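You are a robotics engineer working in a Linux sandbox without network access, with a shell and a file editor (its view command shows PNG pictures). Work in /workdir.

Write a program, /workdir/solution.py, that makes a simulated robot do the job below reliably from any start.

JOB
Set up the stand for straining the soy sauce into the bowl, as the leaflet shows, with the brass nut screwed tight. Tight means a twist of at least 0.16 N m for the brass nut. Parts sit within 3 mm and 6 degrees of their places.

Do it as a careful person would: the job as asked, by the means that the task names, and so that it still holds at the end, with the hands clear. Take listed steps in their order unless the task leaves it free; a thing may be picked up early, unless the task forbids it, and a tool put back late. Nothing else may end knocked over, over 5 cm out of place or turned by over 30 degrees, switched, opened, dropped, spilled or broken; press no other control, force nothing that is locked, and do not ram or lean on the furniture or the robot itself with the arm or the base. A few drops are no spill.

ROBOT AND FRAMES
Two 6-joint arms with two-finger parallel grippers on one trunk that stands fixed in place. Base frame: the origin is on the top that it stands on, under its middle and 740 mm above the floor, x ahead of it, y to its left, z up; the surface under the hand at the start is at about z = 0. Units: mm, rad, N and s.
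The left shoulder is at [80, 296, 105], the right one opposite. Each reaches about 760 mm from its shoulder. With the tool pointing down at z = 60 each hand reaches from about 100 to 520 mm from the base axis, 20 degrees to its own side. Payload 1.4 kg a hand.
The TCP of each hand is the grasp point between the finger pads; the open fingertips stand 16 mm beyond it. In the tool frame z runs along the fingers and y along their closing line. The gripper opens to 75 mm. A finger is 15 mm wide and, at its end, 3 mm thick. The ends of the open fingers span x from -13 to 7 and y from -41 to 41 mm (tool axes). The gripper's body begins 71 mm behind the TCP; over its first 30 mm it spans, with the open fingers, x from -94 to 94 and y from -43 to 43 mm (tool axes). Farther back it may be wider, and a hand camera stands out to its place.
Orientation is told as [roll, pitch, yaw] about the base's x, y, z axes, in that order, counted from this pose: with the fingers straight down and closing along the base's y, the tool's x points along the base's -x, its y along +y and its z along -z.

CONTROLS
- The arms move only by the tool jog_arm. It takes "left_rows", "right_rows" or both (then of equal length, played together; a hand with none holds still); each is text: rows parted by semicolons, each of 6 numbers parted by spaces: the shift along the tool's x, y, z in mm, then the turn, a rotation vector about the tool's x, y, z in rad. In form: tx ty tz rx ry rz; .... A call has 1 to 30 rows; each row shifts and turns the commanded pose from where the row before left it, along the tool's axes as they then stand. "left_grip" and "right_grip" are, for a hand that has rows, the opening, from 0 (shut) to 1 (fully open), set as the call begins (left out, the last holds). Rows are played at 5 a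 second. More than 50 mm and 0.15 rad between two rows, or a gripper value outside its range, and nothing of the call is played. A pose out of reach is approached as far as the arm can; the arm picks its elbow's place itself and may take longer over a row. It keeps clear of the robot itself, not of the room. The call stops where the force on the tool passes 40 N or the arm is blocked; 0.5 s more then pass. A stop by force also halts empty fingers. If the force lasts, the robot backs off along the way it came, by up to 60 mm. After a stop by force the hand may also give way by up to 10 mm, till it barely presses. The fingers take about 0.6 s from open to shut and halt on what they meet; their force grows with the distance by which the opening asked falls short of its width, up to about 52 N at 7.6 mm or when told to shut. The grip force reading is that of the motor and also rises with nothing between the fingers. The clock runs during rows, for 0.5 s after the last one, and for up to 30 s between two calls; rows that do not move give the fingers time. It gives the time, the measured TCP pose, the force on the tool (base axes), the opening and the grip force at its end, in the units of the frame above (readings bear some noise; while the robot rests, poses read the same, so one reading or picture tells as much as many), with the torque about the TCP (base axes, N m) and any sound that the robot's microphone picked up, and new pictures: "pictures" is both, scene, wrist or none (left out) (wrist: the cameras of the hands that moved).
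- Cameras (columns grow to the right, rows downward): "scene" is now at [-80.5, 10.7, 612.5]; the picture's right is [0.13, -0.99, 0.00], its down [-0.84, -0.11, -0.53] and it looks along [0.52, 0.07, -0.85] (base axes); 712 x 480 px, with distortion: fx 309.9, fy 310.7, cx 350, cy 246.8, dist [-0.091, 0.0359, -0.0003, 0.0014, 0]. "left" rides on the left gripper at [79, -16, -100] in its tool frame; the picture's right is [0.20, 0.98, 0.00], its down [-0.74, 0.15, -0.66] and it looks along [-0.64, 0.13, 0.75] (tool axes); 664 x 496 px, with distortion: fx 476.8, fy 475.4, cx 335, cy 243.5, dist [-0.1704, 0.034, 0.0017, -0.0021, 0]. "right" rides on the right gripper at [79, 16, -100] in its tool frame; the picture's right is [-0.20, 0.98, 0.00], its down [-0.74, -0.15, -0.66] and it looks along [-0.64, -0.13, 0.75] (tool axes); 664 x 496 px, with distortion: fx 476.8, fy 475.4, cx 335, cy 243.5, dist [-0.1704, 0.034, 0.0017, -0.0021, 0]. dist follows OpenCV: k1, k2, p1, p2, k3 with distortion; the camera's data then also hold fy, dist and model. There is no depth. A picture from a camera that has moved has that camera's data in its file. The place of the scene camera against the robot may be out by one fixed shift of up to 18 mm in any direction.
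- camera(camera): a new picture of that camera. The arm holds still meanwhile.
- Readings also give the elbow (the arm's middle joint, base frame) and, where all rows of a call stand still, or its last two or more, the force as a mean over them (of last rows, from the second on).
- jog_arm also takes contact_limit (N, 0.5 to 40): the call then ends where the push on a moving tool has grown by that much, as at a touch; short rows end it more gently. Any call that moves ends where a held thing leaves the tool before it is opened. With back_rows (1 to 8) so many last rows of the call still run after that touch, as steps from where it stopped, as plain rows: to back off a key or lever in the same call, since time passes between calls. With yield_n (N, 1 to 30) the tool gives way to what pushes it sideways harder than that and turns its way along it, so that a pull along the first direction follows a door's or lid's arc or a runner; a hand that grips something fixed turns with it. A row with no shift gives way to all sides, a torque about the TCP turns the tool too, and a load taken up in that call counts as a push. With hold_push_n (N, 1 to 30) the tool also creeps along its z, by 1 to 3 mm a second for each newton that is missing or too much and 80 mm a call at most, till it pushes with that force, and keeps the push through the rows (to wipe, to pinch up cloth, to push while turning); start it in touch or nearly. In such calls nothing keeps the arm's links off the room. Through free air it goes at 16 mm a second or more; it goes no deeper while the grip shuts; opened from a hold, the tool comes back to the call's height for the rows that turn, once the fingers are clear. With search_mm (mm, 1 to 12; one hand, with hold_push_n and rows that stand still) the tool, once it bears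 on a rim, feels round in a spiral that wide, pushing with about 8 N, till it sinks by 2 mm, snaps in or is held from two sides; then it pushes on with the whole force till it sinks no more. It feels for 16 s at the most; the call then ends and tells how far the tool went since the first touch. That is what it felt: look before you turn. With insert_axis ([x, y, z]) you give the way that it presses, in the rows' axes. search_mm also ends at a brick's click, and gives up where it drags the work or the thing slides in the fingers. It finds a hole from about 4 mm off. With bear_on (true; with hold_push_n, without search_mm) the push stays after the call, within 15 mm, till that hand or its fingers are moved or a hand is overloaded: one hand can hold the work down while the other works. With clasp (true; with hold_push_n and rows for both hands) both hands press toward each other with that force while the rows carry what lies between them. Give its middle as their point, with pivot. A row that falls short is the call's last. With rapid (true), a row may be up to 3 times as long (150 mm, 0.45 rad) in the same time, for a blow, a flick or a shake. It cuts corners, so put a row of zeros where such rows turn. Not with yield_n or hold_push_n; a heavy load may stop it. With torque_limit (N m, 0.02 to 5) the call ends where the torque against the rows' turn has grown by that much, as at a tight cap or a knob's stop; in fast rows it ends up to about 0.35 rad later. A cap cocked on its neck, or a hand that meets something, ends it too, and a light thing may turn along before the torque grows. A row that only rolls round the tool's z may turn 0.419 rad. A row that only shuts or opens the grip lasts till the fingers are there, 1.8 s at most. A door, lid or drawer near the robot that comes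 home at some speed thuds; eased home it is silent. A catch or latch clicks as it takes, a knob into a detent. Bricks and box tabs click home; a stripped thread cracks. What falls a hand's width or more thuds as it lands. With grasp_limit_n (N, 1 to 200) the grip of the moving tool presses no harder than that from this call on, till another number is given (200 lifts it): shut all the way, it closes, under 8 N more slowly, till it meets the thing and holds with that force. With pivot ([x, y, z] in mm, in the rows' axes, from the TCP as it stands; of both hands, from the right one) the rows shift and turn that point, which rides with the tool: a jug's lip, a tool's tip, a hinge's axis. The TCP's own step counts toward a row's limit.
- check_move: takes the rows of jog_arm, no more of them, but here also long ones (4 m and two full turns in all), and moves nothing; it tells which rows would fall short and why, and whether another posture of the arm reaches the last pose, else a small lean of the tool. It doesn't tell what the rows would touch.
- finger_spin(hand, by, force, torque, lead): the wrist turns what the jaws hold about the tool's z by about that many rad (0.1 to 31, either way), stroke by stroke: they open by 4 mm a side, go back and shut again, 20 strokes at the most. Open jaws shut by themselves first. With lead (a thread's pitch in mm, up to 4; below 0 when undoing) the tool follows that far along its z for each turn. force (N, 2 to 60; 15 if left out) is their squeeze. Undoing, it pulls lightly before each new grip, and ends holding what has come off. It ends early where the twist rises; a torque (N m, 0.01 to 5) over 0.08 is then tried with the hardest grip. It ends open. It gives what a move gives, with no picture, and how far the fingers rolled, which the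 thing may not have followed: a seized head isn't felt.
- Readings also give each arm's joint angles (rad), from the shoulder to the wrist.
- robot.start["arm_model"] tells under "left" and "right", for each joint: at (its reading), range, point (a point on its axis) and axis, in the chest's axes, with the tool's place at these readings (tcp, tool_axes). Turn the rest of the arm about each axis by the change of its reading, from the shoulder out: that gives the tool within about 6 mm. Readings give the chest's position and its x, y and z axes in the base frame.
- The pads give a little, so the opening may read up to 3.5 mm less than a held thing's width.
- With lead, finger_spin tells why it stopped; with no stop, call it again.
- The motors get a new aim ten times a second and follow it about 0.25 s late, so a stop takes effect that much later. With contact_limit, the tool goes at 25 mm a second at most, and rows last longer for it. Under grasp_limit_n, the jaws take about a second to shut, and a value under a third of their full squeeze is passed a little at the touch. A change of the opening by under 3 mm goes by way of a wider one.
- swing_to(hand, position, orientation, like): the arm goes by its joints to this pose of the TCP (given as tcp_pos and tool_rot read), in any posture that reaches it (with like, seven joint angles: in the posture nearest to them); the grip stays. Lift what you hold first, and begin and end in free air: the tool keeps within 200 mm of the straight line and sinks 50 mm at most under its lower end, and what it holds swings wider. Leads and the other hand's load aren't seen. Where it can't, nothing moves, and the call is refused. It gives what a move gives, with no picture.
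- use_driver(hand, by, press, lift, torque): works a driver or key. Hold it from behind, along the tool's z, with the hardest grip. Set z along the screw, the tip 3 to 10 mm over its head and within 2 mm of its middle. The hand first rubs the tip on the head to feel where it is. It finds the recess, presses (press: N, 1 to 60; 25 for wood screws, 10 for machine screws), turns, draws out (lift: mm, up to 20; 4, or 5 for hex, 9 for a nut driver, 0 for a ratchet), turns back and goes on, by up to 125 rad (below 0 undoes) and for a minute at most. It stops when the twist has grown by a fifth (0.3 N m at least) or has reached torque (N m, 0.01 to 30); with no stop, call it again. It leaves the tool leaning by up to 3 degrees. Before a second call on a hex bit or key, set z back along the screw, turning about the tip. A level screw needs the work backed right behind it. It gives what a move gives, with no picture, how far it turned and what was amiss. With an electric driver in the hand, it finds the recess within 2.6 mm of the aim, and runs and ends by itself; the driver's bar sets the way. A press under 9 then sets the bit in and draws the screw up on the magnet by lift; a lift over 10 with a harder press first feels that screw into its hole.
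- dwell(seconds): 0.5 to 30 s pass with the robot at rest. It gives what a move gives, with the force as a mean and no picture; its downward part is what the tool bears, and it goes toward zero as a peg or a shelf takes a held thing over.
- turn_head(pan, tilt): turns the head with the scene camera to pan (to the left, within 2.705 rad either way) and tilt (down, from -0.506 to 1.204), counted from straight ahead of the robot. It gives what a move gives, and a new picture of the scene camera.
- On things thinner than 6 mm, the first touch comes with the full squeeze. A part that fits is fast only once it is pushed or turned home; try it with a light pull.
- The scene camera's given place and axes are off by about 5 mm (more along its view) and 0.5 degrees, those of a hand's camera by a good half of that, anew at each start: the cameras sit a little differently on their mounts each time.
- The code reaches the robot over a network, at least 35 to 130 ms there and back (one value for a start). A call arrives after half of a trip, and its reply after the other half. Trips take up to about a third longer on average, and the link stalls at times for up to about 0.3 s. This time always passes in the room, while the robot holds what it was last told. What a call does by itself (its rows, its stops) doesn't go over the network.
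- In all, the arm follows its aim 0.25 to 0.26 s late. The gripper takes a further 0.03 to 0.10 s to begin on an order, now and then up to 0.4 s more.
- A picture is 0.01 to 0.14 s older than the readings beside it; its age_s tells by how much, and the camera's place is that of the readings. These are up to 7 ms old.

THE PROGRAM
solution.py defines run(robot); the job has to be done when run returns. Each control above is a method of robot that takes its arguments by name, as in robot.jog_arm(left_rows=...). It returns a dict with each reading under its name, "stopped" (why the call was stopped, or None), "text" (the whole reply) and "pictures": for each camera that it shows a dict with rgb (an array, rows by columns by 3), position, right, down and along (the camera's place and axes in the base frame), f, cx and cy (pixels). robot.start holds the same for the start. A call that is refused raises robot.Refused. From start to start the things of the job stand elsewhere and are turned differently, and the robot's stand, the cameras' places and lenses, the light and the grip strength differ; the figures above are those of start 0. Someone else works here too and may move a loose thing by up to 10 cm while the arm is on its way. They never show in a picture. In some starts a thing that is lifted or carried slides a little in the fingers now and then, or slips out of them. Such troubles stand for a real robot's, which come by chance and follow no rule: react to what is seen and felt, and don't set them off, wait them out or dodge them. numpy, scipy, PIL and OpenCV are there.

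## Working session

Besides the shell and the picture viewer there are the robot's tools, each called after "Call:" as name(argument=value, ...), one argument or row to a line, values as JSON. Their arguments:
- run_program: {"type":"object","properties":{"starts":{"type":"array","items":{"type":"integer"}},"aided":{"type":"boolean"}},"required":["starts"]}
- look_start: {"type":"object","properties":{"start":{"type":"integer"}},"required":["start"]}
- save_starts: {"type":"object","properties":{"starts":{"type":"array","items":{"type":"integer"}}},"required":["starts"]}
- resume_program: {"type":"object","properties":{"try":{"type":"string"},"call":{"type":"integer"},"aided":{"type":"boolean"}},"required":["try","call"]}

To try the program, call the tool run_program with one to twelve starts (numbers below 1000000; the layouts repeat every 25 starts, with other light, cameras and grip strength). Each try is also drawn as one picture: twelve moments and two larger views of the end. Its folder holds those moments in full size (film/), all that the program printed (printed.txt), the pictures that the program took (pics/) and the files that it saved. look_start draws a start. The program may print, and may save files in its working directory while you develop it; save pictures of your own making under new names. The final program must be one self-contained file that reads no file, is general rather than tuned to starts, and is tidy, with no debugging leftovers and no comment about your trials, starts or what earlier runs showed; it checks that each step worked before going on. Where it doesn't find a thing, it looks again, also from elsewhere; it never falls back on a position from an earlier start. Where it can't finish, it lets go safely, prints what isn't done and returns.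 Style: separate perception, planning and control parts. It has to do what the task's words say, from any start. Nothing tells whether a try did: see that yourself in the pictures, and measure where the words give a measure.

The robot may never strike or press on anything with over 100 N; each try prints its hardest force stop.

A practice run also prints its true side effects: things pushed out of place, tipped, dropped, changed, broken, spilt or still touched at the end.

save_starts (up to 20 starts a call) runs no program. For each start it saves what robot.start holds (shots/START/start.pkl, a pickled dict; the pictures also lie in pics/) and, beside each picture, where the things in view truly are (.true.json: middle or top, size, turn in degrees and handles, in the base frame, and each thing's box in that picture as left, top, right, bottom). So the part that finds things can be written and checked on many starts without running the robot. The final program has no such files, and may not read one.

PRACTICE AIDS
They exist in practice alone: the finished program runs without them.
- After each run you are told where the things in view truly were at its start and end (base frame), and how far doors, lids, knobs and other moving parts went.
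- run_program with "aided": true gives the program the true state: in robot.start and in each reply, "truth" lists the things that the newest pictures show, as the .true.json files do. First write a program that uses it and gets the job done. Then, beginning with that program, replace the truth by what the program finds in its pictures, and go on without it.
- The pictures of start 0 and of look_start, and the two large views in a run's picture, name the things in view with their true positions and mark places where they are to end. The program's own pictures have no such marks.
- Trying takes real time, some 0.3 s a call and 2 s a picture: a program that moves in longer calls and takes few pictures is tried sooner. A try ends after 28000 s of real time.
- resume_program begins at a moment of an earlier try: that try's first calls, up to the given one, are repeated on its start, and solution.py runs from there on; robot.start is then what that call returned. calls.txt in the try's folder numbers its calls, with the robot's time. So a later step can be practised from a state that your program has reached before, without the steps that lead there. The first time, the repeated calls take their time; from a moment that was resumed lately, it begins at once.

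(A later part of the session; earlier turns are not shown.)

```bash
cd /workdir; cat src/50_control.py src/60_scout.py
```

```text
# =============================================================================
# Control: soft joints with friction
# =============================================================================

STIFFNESS = np.array([80.0, 80.0, 80.0, 10.0, 10.0, 10.0])                # N m / rad
DRY_FRICTION = np.array([0.0053, 0.007, 0.008, 0.009, 0.010, 0.012])      # rad of lag
LOAD_FRICTION = np.array([0.0, 0.0018, 0.0019, 0.010, 0.006, 0.0])        # rad of lag per N m carried
SAG = np.array([0.0, 0.00033, 0.00062, 0.0014, 0.010, 0.0])               # rad per N m of the arm's own weight
ROW_LIMIT = np.array([48.0, 0.145])                                       # mm and rad a row
NO_FORCE = np.zeros(3)


def step_sizes(joints):
    """The shift and the turn of the tool between successive postures."""
    poses = tool_pose(joints)
    return norm(to_step(inverse(poses[:-1]) @ poses[1:]).reshape(-1, 2, 3))


def paced(corners, pace):
    """Postures along a path of straight joint moves, one for each row; pace is a share of the top speed."""
    share = np.linspace(0, 1, 12, endpoint=False)[:, None]
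    dense = np.vstack([a + (b - a) * share for a, b in zip(corners, corners[1:])] + [corners[-1]])
    time = np.r_[0, np.cumsum((step_sizes(dense) / (pace * ROW_LIMIT)).max(1) + 1e-9)]
    rows = np.r_[0.5, np.ones(int(time[-1])), 0.6, 0.3, 0.1]
    marks = np.cumsum(rows) / rows.sum() * time[-1]
    return np.stack([np.interp(marks, time, column) for column in dense.T], 1)


def between(start, end, count):
    """Poses evenly along the straight way from one pose to another, without the first."""
    shares = np.arange(1, count + 1)[:, None] / count
    return start @ from_step(shares * to_step(inverse(start) @ end))


class Leads:
    """Learns for each joint by how much its command must lead: a steady bias, and a factor on its friction."""
    SCATTER = 0.0035

    def __init__(self):
        self.mean = np.tile([0.0, 1.0], (6, 1))
        self.covariance = np.tile(np.diag([0.004, 0.2]) ** 2, (6, 1, 1))

    def loosen(self, bias, factor):
        self.covariance[:, 0, 0] += np.square(bias)
        self.covariance[:, 1, 1] += factor ** 2

    def learn(self, rubbing, short):
        """Take in how far each joint fell short after moving against a signed friction (0 if it stood)."""
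        slopes = np.c_[rubbing != 0, rubbing]
        shared = np.einsum("jab,jb->ja", self.covariance, slopes)
        gains = shared / ((shared * slopes).sum(1) + self.SCATTER ** 2)[:, None]
        self.mean += gains * np.clip(short, -0.04, 0.04)[:, None]
        self.mean[:, 1] = np.clip(self.mean[:, 1], 0.4, 2.0)
        self.covariance -= gains[:, :, None] * shared[:, None]


class Hand:
    """Drives one arm: leads each joint by its friction and its load, so that it comes to rest where wanted."""

    def __init__(self, rig, arm):
        self.rig, self.arm, self.side = rig, arm, arm.side
        self.command = read_joints(rig.reply, self.side)
        self.way = np.zeros(6)   # the direction in which each joint last moved
        self.leads = Leads()

    def note(self, reply):
        readings = read_joints(reply, self.side)
        lag = (self.neutral(readings) - self.command) / (self.friction(readings) * self.leads.mean[:, 1])
        self.arm.note(readings, np.clip(lag, -1, 1), reply[self.side + "_gripper_width"])

    def friction(self, joints):
        return DRY_FRICTION + LOAD_FRICTION * abs(weight_torques(joints) + self.arm.load_torques(joints))

    def neutral(self, joints):
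        """The commands that just bear the weights in some postures."""
        return joints - SAG * weight_torques(joints) - self.arm.load_torques(joints) / STIFFNESS + self.leads.mean[:, 0]

    def led(self, path, ways):
        """The commands that bring the joints to some postures, moving in the given directions."""
        return self.neutral(path) + ways * (self.friction(path) * self.leads.mean[:, 1] + self.arm.play)

    def take_load(self, body):
        """Reckon with a held thing's weight from now on, or with none."""
        before = self.arm.load_torques(self.arm.posture)
        self.arm.load = body
        self.leads.mean[:, 0] *= body is not None
        self.leads.loosen(0.4 * abs(self.arm.load_torques(self.arm.posture) - before) / STIFFNESS, 0.0)

    def rows_for(self, commands):
        """The rows of jog_arm for joint commands, split where they are too long, and the command after each."""
        corners = np.vstack([self.command, commands])
        splits = np.ceil((step_sizes(corners) / ROW_LIMIT).max(1) + 1e-6).astype(int)
        commands = np.vstack([np.linspace(a, b, n + 1)[1:] for a, b, n in zip(corners, corners[1:], splits)])
        poses = tool_pose(np.vstack([self.command, commands]))
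        return [" ".join(f"{value:.5f}" for value in row) for row in to_step(inverse(poses[:-1]) @ poses[1:])], commands

    def send(self, commands, **options):
        rows, commands = self.rows_for(commands)
        for first in range(0, len(rows), 30):
            self.command = commands[first:first + 30][-1]
            reply = self.rig.call("jog_arm", **{self.side + "_rows": ";".join(rows[first:first + 30])}, **options)
            if reply["stopped"]:
                self.resync()
                raise Setback(f"the {self.side} arm was stopped: {reply['stopped']}")

    def resync(self):
        """Command the arm to where it stands, so that the command is known again."""
        readings = self.arm.readings
        self.command, self.way = self.neutral(readings), np.zeros(6)
        pose = ARM_FEET[self.side] @ tool_pose(self.command) @ inverse(DOWN)
        self.rig.call("swing_to", hand=self.side, position=pose[:3, 3].tolist(),
                      orientation=Rotation.from_matrix(pose[:3, :3]).as_euler("xyz").tolist(),
                      like=self.rig.reply[self.side + "_joint angles"])

    def follow(self, path, force=NO_FORCE, twist=0.0, free=True):
        """Follow postures, one a row, pushing with a force and a twist about the vertical; free: touching nothing."""
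        if not np.isfinite(path).all():
            raise Setback(f"the {self.side} arm cannot reach so far")
        marks, ways = self.arm.posture, []
        for posture in path:
            moving = abs(posture - marks) > 0.0012
            self.way, marks = np.where(moving, np.sign(posture - marks), self.way), np.where(moving, posture, marks)
            ways.append(self.way)
        moved = marks != self.arm.posture
        torques = tool_torques(path, np.zeros(3), force) + twist * joint_axes(link_poses(path))[..., 2]
        self.leads.loosen(0.001 + 0.003 * min(abs(path[-1] - self.arm.posture).max(), 1), 0.03)
        self.send(self.led(path, np.array(ways)) + torques / STIFFNESS)
        if free:
            self.leads.learn(moved * self.way * self.friction(path[-1]), path[-1] - self.arm.posture)

    def travel(self, corners):
        """Go through free air by some postures."""
        self.follow(paced(corners, 0.5 if self.arm.load else 0.8))

    def glide(self, tool, speed=40.0, force=NO_FORCE, free=True):
        """Go straight to a pose of the tool, at so many mm a second."""
        start = self.arm.pose()
        size = norm(to_step(inverse(start) @ tool).reshape(2, 3)) @ (1, 120)
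        path = self.arm.posture_for(between(start, tool, 1 + int(5 * size / speed)))
        self.follow(np.vstack([path, path[-1]]), force, free=free)

    def trim(self, tool, point, tolerance, tries=4):
        """Bring a point that rides with the tool to where it is at a pose, moving as few joints as will do it."""
        subsets = np.array(list(itertools.product((0, 1), repeat=6)))
        weights = np.diag([1, 1, 0.4, 50, 50, 50]) @ block_diag(tool[:3, :3], tool[:3, :3]) @ adjoint(shift(*-point))
        for _ in range(tries):
            posture = self.arm.posture
            error, slopes = weights @ to_step(inverse(self.arm.pose()) @ tool), weights @ tool_slopes(posture)
            changes = np.linalg.pinv(slopes * subsets[:, None]) @ error
            risks = norm(changes @ slopes.T - error) ** 2 + subsets @ norm(0.002 * slopes.T) ** 2
            if norm(error) < tolerance or risks.argmin() == 0:
                return
            chosen, change = subsets[risks.argmin()] > 0, changes[risks.argmin()]
            self.way = np.where(chosen, np.sign(change), self.way)
            self.leads.loosen(0.002 * chosen, 0.02)
            self.send(np.tile(np.where(chosen, self.led(posture + change, self.way), self.command), (2, 1)))
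            self.leads.learn(chosen * self.way * self.friction(posture), posture + change - self.arm.posture)

    def relax(self):
        """Take the strain out of the joints, leaving the tool where it is."""
        self.way = np.zeros(6)
        self.send(self.neutral(self.arm.posture)[None])

    def set_opening(self, opening, **options):
        grip = float(np.clip(opening / FULL_OPENING, 0, 1))
        self.send(self.command[None], **{self.side + "_grip": grip}, **options)

    def close(self, force):
        self.set_opening(0.0, grasp_limit_n=force)


class Rig:
    """The robot's controls; every reply is passed on to the world's beliefs."""

    def __init__(self, robot, world):
        self.robot, self.world, self.reply = robot, world, robot.start
        self.hands = {side: Hand(self, arm) for side, arm in world.arms.items()}
        for hand in self.hands.values():
            hand.note(self.reply)

    def call(self, control, **arguments):
        reply = getattr(self.robot, control)(**arguments)
        if "left_joint angles" in reply:
            self.reply = reply
            for hand in self.hands.values():
                hand.note(reply)
        return reply

    def picture(self, name):
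        return self.call("camera", camera=name)["pictures"][name]

    def other(self, hand):
        return next(other for other in self.hands.values() if other is not hand)

    def go(self, hand, posture):
        """Take an arm round all obstacles to a posture."""
        if abs(hand.arm.posture - posture).max() > 0.03:
            hand.travel(Room(self.world, hand.arm).route(posture))

    def park(self, hand):
        self.go(hand, PARKED)

    def unfold(self):
        """Raise both arms from where they start, without knowing yet what stands near them."""
        for hand in self.hands.values():
            hand.resync()
            start = hand.arm.posture
            hand.travel([start, start - (0, 0.6, 0, 0, 0, 0), PARKED])
# =============================================================================
# The job: looking
# =============================================================================

SURVEY_PANS = (-0.6, 0.0, 0.6)
SEARCH_ORDER = ("bowl", "spacer", "gauze disc", "nut", "basket", "lower arm", "upper arm", "cup", "funnel")
PART_KINDS = {step.part: step.kind for step in STEPS}


class Scout:
    """Moves the cameras about to find things and to make sure of them."""

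    def __init__(self, rig):
        self.rig, self.world = rig, rig.world
        self.things = {}

    def look(self, name):
        """Take a picture and fit all trusted things to it.  Returns it, and how well it bears each one out."""
        view = self.world.view(name, self.rig.picture(name))
        verdict = self.world.register(view, [body for body in self.world.bodies if body.trusted])
        for body, support in verdict.items():
            if support < 0.3 and body.carrier is None and max(verdict.values()) > 0.6:
                body.trusted = False
        return view, verdict

    def look_at(self, target, distance=250.0, elevation=0.75, hands=None, unlike=()):
        """Bring a hand's camera to a clear view of a point, and look."""
        hands = hands or self.rig.hands.values()
        for crowded in (True, False):
            choices = [(cost + index, hand, posture) for hand in hands for index, (cost, posture) in enumerate(
                viewpoints(Room(self.world, hand.arm), target, distance, elevation, unlike)[:3])]
            for _, hand, posture in sorted(choices, key=lambda choice: choice[0]):
                try:
                    self.rig.go(hand, posture)
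                except Setback:
                    continue
                return self.look(hand.side)[0]
            if crowded:
                for hand in hands:
                    self.rig.park(hand)
        raise Setback("no camera can be brought to see the place")

    def scene_views(self, tilt=1.0):
        """Pictures of the whole table from the head, with the arms out of the way."""
        for hand in self.rig.hands.values():
            self.rig.park(hand)
        return [self.world.view("scene", self.rig.call("turn_head", pan=pan, tilt=tilt)["pictures"]["scene"])
                for pan in SURVEY_PANS]

    def note(self, name, kind, sighting):
        """Believe a thing to be where it was sighted."""
        body = self.things.get(name) or self.things.setdefault(name, self.world.add(kind))
        body.put(None, sighting.pose, resting_spread(kind, sighting.pose))
        return body

    def survey(self):
        """Find everything roughly from the head, then make sure of it from near by."""
        for hand in self.rig.hands.values():
            for opening in (25.0, FULL_OPENING):
                hand.set_opening(opening)
                self.world.align_fingers(hand.arm, self.rig.picture(hand.side))
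        views = self.survey_furniture()
        holder = self.things["green board"].pose() @ POST_HOLDER
        self.note("post", POST, Sighting(1.0, holder))
        for name in SEARCH_ORDER:
            self.note(name, PART_KINDS[name], find(self.world, views, PART_KINDS[name]))
        for hand in self.rig.hands.values():
            board = self.things["green board" if hand.side == "left" else "blue board"]
            for body, distance in ((self.things["base"], 430.0), (board, 340.0)):
                self.look_at(body.pose()[:3, 3], distance, hands=[hand])
            self.rig.park(hand)
        self.inspect_doubtful()

    def survey_furniture(self):
        for tilt in (1.0, 0.85, 1.15):
            views = self.scene_views(tilt)
            scores = []
            for name, kind in FURNITURE.items():
                if kind is LEAFLET:
                    spot = self.things["base"].pose()[:2, 3] + (250, -170)
                    sighting = sight(self.world, clearest_view(views, spot, 200), kind, spot, 150, self.bodies_of(name))
                else:
                    sighting = find(self.world, views, kind, self.bodies_of(name))
                self.note(name, kind, sighting).trusted = kind is not TUB and sighting.score > 0.6
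                scores.append(sighting.score)
            if min(scores[:3]) > 0.6:
                for view in views:
                    self.world.register(view, [body for body in self.world.bodies if body.trusted])
                self.world.table_depth = table_spots(self.world, views)
                return views
        raise Setback("the base and the two boards were not all found")

    def bodies_of(self, name):
        return [self.things[name]] if name in self.things else []

    def doubtful(self):
        return [name for name, body in self.things.items() if not body.trusted and body.kind not in (TUB, LEAFLET)]

    def inspect_doubtful(self):
        """Make sure of every thing that has only been seen from afar, or is not where it was."""
        for name in sorted(self.doubtful(), key=lambda name: self.things[name].pose()[1, 3]):
            if not self.things[name].trusted:
                self.inspect(name, insist=False)
        for name in self.doubtful():
            self.inspect(name, insist=True)

    def confirm(self, view, name, spot, reach):
        """Trust a thing if a close picture shows it plainly near a spot."""
        body = self.things[name]
        skip = [other for other in self.world.bodies if not other.trusted and other.kind.width] + [body]
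        for groups in (1, None):
            sighting = sight(self.world, view, body.kind, spot, reach, skip, groups)
            if sighting.score > 0.9:
                break
        if sighting.score > 0.68:
            self.note(name, body.kind, sighting)
            body.trusted = self.world.register(view, [body]).get(body, 0.0) > 0.45
        return body.trusted

    def inspect(self, name, insist):
        """Look closely where a thing is believed to be; if told to insist, search on till it is found."""
        body, vain, unlike = self.things[name], [], []
        for attempt in range(7 if insist else 1):
            middle = apply(body.pose(), body.solid.middle[None])[0]
            view = self.look_at(middle, 200 + 1.2 * body.solid.radius + 50 * attempt % 100, unlike=unlike[-1:])
            camera = view.source.camera()
            for other in self.doubtful():
                centre = self.things[other].kind.centre(self.things[other].pose())
                seen = apply(inverse(camera), centre[None])[0]
                if other == name or (norm(seen) < 380 and unit(seen)[2] > 0.88 and view.shows(seen[None])[0]):
                    self.confirm(view, other, centre[:2], 25.0)
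            if body.trusted or not insist:
                return
            vain.append(middle[:2])
            unlike.append(camera[:3, 2])
            skip = [self.things[other] for other in self.doubtful()]
            sighting = find(self.world, [view], body.kind, skip)
            if sighting.score > 0.68 and self.confirm(view, name, body.kind.centre(sighting.pose)[:2], 15.0):
                return
            if attempt % 3 != 1:
                views = self.scene_views(1.0 + 0.05 * (attempt % 3))
                self.note(name, body.kind, find(self.world, views, body.kind, skip, vain))
        raise Setback(f"the {name} was not found")
```

```bash
cd /workdir; cat src/62_worker.py src/70_job.py dev/x_dev.py dev/x_a.py
```

```text
# =============================================================================
# The job: handling
# =============================================================================

GRIP_FORCE = 28.0
HOVER = 14.0                                    # height over the mouth of a seat at which a part is lined up
IN_HAND = spread((4, 0.5, 4), (0.04, 0.1, 0.04))  # how a part may have slid in the fingers
PUSHES = (2.5, 4.5, 7.0)


class Worker:
    """Takes parts up, carries them and fits them, watching all the while."""

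    def __init__(self, scout):
        self.scout, self.rig, self.world, self.things = scout, scout.rig, scout.world, scout.things

    def holder(self, part):
        """The hand that holds a part, if any."""
        return next((hand for hand in self.rig.hands.values() if hand.arm.load is part), None)

    def grasps(self, hand, kind):
        """Whether the jaws stand as they do on a part of this kind."""
        return max(kind.width - 4.5, 1.2) < hand.arm.opening < kind.width + 4

    def hold(self, hand, part, relative):
        """Believe a part to be in a hand at about this pose."""
        carry = adjoint(inverse(relative))
        part.put(hand.arm, relative, carry @ IN_HAND @ carry.T)
        if hand.arm.load is not part:
            hand.take_load(part)

    def let_go(self, hand, carrier, covariance):
        """Open the fingers; the part stays about where it is."""
        part, pose = hand.arm.load, hand.arm.load.pose()
        hand.take_load(None)
        hand.relax()
        part.put(carrier, pose if carrier is None else inverse(carrier.pose()) @ pose, covariance)
        hand.set_opening(opening_for(part.kind))

    def back_off(self, hand):
        hand.glide(hand.arm.pose() @ shift(0, 0, -STAND_OFF), 70.0)

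    def check_hold(self, hand, witness=None):
        """Measure anew how a part lies in the fingers."""
        part = hand.arm.load
        if not self.grasps(hand, part.kind):
            raise Setback("it is no longer between the fingers")
        self.hold(hand, part, part.relative())
        supports = [self.scout.look(each.side)[1].get(part, 0.0) for each in (hand, witness) if each]
        if max(supports) < 0.45:
            raise Setback("it has moved too far in the fingers")

    def pick(self, part, transfer):
        """Take a part from where it lies."""
        rise = self.clearing_height(part)
        side, tool = transfer.pick(rise)
        hand, grip = self.rig.hands[side], inverse(part.pose()) @ tool
        self.rig.park(self.rig.other(hand))
        hand.set_opening(opening_for(part.kind))
        self.rig.go(hand, hand.arm.posture_for(tool @ shift(0, 0, -STAND_OFF)))
        for back in (20.0, 0.0, 0.0):
            before = part.pose()
            if self.scout.look(side)[1].get(part, 0.0) < 0.4 or norm((part.pose() - before)[:3, 3]) > 10:
                part.trusted = False
                raise Setback("it is not where it was")
            tool = part.pose() @ grip @ shift(0, 0, -back)
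            if norm((tool - hand.arm.pose())[:3, 3]) > 4:
                hand.glide(tool)
            hand.trim(tool, np.zeros(3), 1.2 if back == 0 else 3.0)
        relative = inverse(hand.arm.pose()) @ part.pose()
        hand.close(GRIP_FORCE)
        if not self.grasps(hand, part.kind):
            part.trusted = False
            hand.set_opening(opening_for(part.kind))
            raise Setback("the fingers did not close on it")
        off_centre = apply(relative @ grip, np.zeros((1, 3)))[0, 1]
        self.hold(hand, part, shift(0, -off_centre, 0) @ relative)
        hand.glide(shift(0, 0, rise) @ hand.arm.pose())
        self.check_hold(hand)
        return hand

    def clearing_height(self, part):
        """How far a part must rise straight up to be free of what is round it."""
        obstacles = Room(self.world, self.world.arms["left"], [part], alone=True).obstacles
        heights = np.arange(0.0, 140.0, 4.0)
        clouds = apply(shift(0, 0, heights) @ part.pose(), part.solid.cloud)
        tight = gaps_to(obstacles, clouds, np.zeros(len(part.solid.cloud)), 8.0) < 6
        return max(LIFT, heights[tight].max(initial=0) + 12)

    def carry(self, hand, pose):
        """Take a held part through free air to a pose."""
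        self.rig.go(hand, hand.arm.posture_for(pose @ inverse(hand.arm.load.relative())))

    def set_down(self, hand, pose):
        """Stand a held part on a flat top."""
        part = hand.arm.load
        self.carry(hand, shift(0, 0, LIFT) @ pose)
        self.check_hold(hand)
        tool = pose @ inverse(part.relative())
        hand.glide(shift(0, 0, 6) @ tool)
        hand.trim(shift(0, 0, 6) @ tool, np.zeros(3), 2.5)
        hand.glide(shift(0, 0, -1.5) @ tool, 15.0, free=False)
        self.let_go(hand, None, resting_spread(part.kind, pose))
        self.back_off(hand)
        part.trusted = self.scout.look(hand.side)[1].get(part, 0.0) > 0.45

    def call_witness(self, hand, target):
        """Bring the other hand's camera to watch a place from the side; None where it cannot."""
        witness = self.rig.other(hand)
        witness.set_opening(FULL_OPENING)
        try:
            self.scout.look_at(target, 220.0, 0.3, [witness], [hand.arm.camera()[:3, 2]])
        except Setback:
            return None
        return witness

    def insert(self, hand, step, seat):
        """Lower a held part onto its seat, given in its host's axes.  Returns the witness."""
        part, host = hand.arm.load, self.things[step.host]

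        def tool_at(height):
            return host.pose() @ shift(0, 0, height) @ seat @ inverse(part.relative())

        def height_now():
            return (inverse(host.pose()) @ part.pose())[2, 3] - seat[2, 3]

        def lower_to(height):
            hand.glide(tool_at(height), 10.0 + 0.6 * abs(height_now() - height), free=False)
            for push in PUSHES:
                if height_now() < max(height, 0) + 1.5:
                    break
                self.wiggle(hand, tool_at(height_now() - 1), push)
            return height_now() < max(height, 0) + 2.5

        self.carry(hand, host.pose() @ shift(0, 0, step.travel + HOVER) @ seat)
        self.check_hold(hand)
        mouth = apply(host.pose() @ seat, np.array([(0, 0, step.mouth)]))[0] + step.travel * UP
        witness = self.call_witness(hand, mouth)
        for _ in range(4):
            for height in (8, 4):
                tool = tool_at(step.travel + height)
                tip = apply(part.relative() @ inverse(seat) @ step.seat, np.array([(0, 0, step.mouth)]))[0]
                hand.glide(tool, 25.0)
                hand.trim(tool, tip, 0.1 * height + 0.5)
                self.check_hold(hand, witness)
            hand.trim(tool_at(step.travel + 3.5), tip, 0.7)
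            for height in descent(step):
                lower_to(height)
                self.check_hold(hand, witness)
                if height_now() > max(height, 0) + 2 and not lower_to(height):
                    break
            else:
                return witness
            hand.glide(tool_at(step.travel + HOVER), 25.0)
            self.check_hold(hand, witness)
        raise Setback("it would not go onto its seat")

    def wiggle(self, hand, tool, push):
        """Bear down gently while feeling round in a widening and narrowing spiral."""
        phases = np.arange(1, 25) / 24
        radii, angles = 3.0 * np.sin(np.pi * phases) ** 0.7, 6 * np.pi * phases
        tools = shift(radii * np.cos(angles), radii * np.sin(angles), 0) @ tool
        hand.follow(hand.arm.posture_for(tools), force=-push * UP, free=False)
        hand.relax()

    def seat_error(self, step):
        """The step from a part's seat to where it is, about the edge that bears; its symmetry is allowed for."""
        part, bearing = self.things[step.part], shift(0, 0, step.mouth)
        seen = inverse(self.things[step.host].pose() @ step.seat @ bearing) @ part.pose() @ part.kind.symmetry @ bearing
        errors = to_step(seen)
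        error = errors[norm(errors[:, 3:]).argmin()]
        return error * (1, 1, 1, 1, 1, part.kind.symmetry is not ROUND)

    def check_seat(self, step, cameras):
        """Make sure by pictures that a part sits on its seat, and from then on believe it held there."""
        part, host = self.things[step.part], self.things[step.host]
        about = adjoint(shift(0, 0, step.mouth))
        part.put(host, inverse(host.pose()) @ part.pose(), about @ spread(3, 0.07) @ about.T)
        part.trusted = True
        support = max(self.scout.look(side)[1].get(part, 0.0) for side in cameras)
        error, (side_play, tilt_play, heading_play) = self.seat_error(step), step.play
        if (support < 0.45 or norm(error[:2]) > side_play + 3.5 or abs(error[2]) > 2.0
                or norm(error[3:5]) > 0.07 or abs(error[5]) > 0.085):
            part.put(None, part.pose(), resting_spread(part.kind, part.pose()))
            part.trusted = support >= 0.45
            raise Setback(f"it lies {norm(error[:3]):.1f} mm and {np.degrees(norm(error[3:])):.0f} degrees off its seat")
        limits = np.array([side_play, side_play, 0.2, tilt_play, tilt_play, heading_play])
        part.put(host, step.seat @ from_step(np.clip(error, -limits, limits) * (0.5, 0.5, 0, 0.5, 0.5, 1)),
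                 about @ spread(0.7 * limits[:3], 0.7 * limits[3:]) @ about.T)

    def fit(self, step):
        """One try at a step of the leaflet, from whatever state its part is in."""
        part, host = self.things[step.part], self.things[step.host]
        for _ in range(4):
            hand = self.holder(part)
            if not hand:
                self.scout.inspect_doubtful()
            transfer = Transfer(self.world, part, host.pose() @ step.seat, step.travel + HOVER)
            hand = hand or self.pick(part, transfer)
            stop, pose = transfer.destination(hand.side)
            if stop is transfer.seat:
                break
            self.set_down(hand, pose)
        else:
            raise Setback("no grip brought it to its seat")
        witness = self.insert(hand, step, inverse(host.pose()) @ pose)
        self.let_go(hand, host, spread(1.0, 0.02))
        self.back_off(hand)
        self.check_seat(step, [each.side for each in (hand, witness) if each])


def descent(step):
    """The heights over its seat by which a part goes down: first just into the mouth, at last a little beyond."""
    first = step.travel - min(8.0, 0.4 * step.travel)
    return np.linspace(first, -1.0, 2 + int(first / 45))
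# =============================================================================
# The job: the leaflet's steps
# =============================================================================

def run(robot):
    rig = Rig(robot, World())
    scout = Scout(rig)
    worker = Worker(scout)
    rig.unfold()
    scout.survey()
    for step in STEPS:
        worker.fit(step)
# ---- development wrapper: logs, checkpoints
import pickle, time, traceback, io, sys
np.set_printoptions(precision=1, suppress=True, linewidth=200)
class D: n=0; log=None; rec=None; t=0; scout=None; t0=time.time(); pic=None; truth={}
def say(*a):
    if D.log is None: D.log=open('log.txt','w'); D.rec=open('rec.pkl','wb')
    print(f'[{D.n} {D.t:.0f}s]',*a,file=D.log,flush=True)
def nm(b): return next((k for k,v in D.scout.things.items() if v is b),'?')
def wrap(cls,name):
    def deco(f):
        old=getattr(cls,name); setattr(cls,name,lambda self,*a,**k: f(old,self,*a,**k))
    return deco
@wrap(Rig,'call')
def _(old,self,control,**k):
    r=old(self,control,**k); D.n+=1; D.t=r.get('t',D.t)
    if r.get('pictures'): D.pic=(D.n,list(r['pictures'])[0])
    if r.get('stopped'): say('STOPPED',r['stopped'])
    for line in r.get('text','').split('\n'):
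        if 'sound' in line.lower() or 'heard' in line.lower(): say('SOUND',line)
    if D.rec: pickle.dump(dict(k='call',n=D.n,control=control,args=k,rep={a:b for a,b in r.items() if a not in('pictures',)},cmd={s:h.command for s,h in self.hands.items()},post={s:h.arm.posture for s,h in self.hands.items()}),D.rec)
    return r
@wrap(World,'register')
def _(old,self,view,bodies,*a,**k):
    self.recall(view); c0=view.source.camera(); rel0={b:inverse(c0)@b.pose() for b in bodies}; t0=time.time()
    v=old(self,view,bodies,*a,**k); c1=view.source.camera()
    held=''
    for b in bodies:
        if isinstance(b.carrier,Arm) and b in v: held+=f' held {to_step(b.anchor@from_step(self.belief.mean[b.block])@inverse(b.anchor))*[1,1,1,1e3,1e3,1e3]}'
    say('  reg',D.pic,to_step(inverse(c0)@c1)*[1,1,1,1e3,1e3,1e3],f'{time.time()-t0:.1f}s',' '.join(f'{nm(b)[:7]}:{s:.2f}' for b,s in v.items()),held)
    pickle.dump(dict(k='reg',pic=D.pic,cam=c1,bodies=[(nm(b),b.pose()) for b in self.bodies],verdict={nm(b):s for b,s in v.items()},tools={s:(a.pose(),a.opening) for s,a in self.arms.items()}),D.rec); D.rec.flush()
    return v
@wrap(World,'align_fingers')
def _(old,self,arm,p):
    s=old(self,arm,p); say('fingers',arm.side,f'{s:.2f}',self.belief.mean[arm.mount]*[1,1,1,1e3,1e3,1e3]); return s
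@wrap(Scout,'note')
def _(old,self,name,kind,s):
    say('note',name,f'{s.score:.2f}',kind.centre(s.pose),f'tilt {tilt_of(s.pose):.2f}'); return old(self,name,kind,s)
def err(h,tool):
    p=h.arm.pose(); return np.r_[p[:3,3]-tool[:3,3],to_step(p@inverse(tool))[3:]*1e3]
@wrap(Hand,'glide')
def _(old,self,tool,*a,**k):
    d=tool[:3,3]-self.arm.pose()[:3,3]; old(self,tool,*a,**k); say('glide',self.side,d,'err',err(self,tool),'F',self.rig.reply[self.side+'_force'],self.arm.opening)
@wrap(Hand,'trim')
def _(old,self,tool,point,*a,**k):
    n=D.n; old(self,tool,point,*a,**k); say('trim',D.n-n,'err',(apply(self.arm.pose(),point[None])-apply(tool,point[None]))[0],err(self,tool)[3:],'bias',self.leads.mean[:,0]*1e3,'f',np.round(self.leads.mean[:,1],2).tolist())
@wrap(Hand,'travel')
def _(old,self,c):
    old(self,c); say('travel',self.side,len(c),np.round(c[-1],2).tolist(),'short',(c[-1]-self.arm.posture)*1e3)
@wrap(Hand,'set_opening')
def _(old,self,o,**k):
    old(self,o,**k); say('opening',self.side,o,'->',self.arm.opening,self.rig.reply[self.side+'_gripper_force'])
@wrap(Worker,'wiggle')
def _(old,self,h,tool,push):
    p=h.arm.pose(); old(self,h,tool,push); say('WIGGLE',push,err(h,p))
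@wrap(Worker,'check_hold')
def _(old,self,h,w=None):
    old(self,h,w); p=h.arm.load; st=D.step; off=inverse(self.things[st.host].pose()@st.seat)@p.pose()
    g=inverse(p.relative()); say('hold',nm(p),'tcp',g[:3,3],'z',np.round(g[:3,2],2).tolist(),'| off',apply(off,np.array([(0,0,st.mouth)]))[0]-(0,0,st.mouth),off[:2,2]*1e3,f'yaw {np.arctan2(off[1,0],off[0,0])*1e3:.0f}')
@wrap(Worker,'seat_error')
def _(old,self,st):
    e=old(self,st); say('seat',st.part,e*[1,1,1,1e3,1e3,1e3]); return e
@wrap(Worker,'fit')
def _(old,self,st):
    D.step=st; say('=====',st.part); old(self,st); print(st.part,'done',D.n,f'{D.t:.0f}s real {time.time()-D.t0:.0f}s'); checkpoint(st.part.split()[0])
@wrap(Scout,'survey')
def _(old,self):
    D.scout=self; say('survey'); old(self); print('survey done',D.n,f'{D.t:.0f}s real {time.time()-D.t0:.0f}s'); checkpoint('survey')
_oi=Setback.__init__
def _si(self,*a): _oi(self,*a); say('SETBACK',*a)
Setback.__init__=_si
KINDS=[*FURNITURE.values(),*PART_KINDS.values()]
def checkpoint(tag):
    s=D.scout; W=s.world; ref=lambda c: None if c is None else c.side if isinstance(c,Arm) else nm(c)
    pickle.dump(dict(n=D.n,mean=W.belief.mean,cov=W.belief.covariance,white=W.white,depth=W.table_depth,told=W.head.told,
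        bodies=[(nm(b),KINDS.index(b.kind),ref(b.carrier),b.anchor,b.trusted) for b in W.bodies],
        arms={k:(a.readings,a.lag,a.opening,ref(a.load),a.looks) for k,a in W.arms.items()},
        hands={k:(h.command,h.way,h.leads.mean,h.leads.covariance) for k,h in s.rig.hands.items()}),open(f'ck_{tag}.pkl','wb'))
    say('CHECKPOINT',tag,D.n)
def restore(robot,path):
    c=pickle.load(open(path,'rb')); W=World()
    class R0:
        start=robot.start if 'left_joint angles' in robot.start else robot.dwell(seconds=.5)
        def __getattr__(s,k): return getattr(robot,k)
    rig=Rig(R0(),W); s=D.scout=Scout(rig); D.n=c['n']+('left_joint angles' not in robot.start); say('restored',path)
    for name,k,_,_,_ in c['bodies']: s.things[name]=W.add(KINDS[k])
    get=lambda r: None if r is None else W.arms.get(r) or s.things[r]
    for name,_,car,anchor,tr in c['bodies']: b=s.things[name]; b.carrier,b.anchor,b.trusted=get(car),anchor,tr
    W.belief.mean,W.belief.covariance,W.white,W.table_depth,W.head.told=c['mean'],c['cov'],c['white'],c['depth'],c['told']
    for k,a in W.arms.items(): a.readings,a.lag,a.opening,l,a.looks=c['arms'][k]; a.load=get(l)
    for k,h in rig.hands.items(): h.command,h.way,h.leads.mean,h.leads.covariance=c['hands'][k]
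    return rig,s
_run=run
def run(robot):
    try: (RUN if 'RUN' in globals() else _run)(robot)
    except BaseException as e:
        say(traceback.format_exc()); print(traceback.format_exc()[-600:])
def RUN(robot):
    rig = Rig(robot, World()); scout = D.scout = Scout(rig); worker = Worker(scout); say('go')
    rig.unfold(); scout.survey()
    for step in STEPS[:7]:
        worker.fit(step)
```

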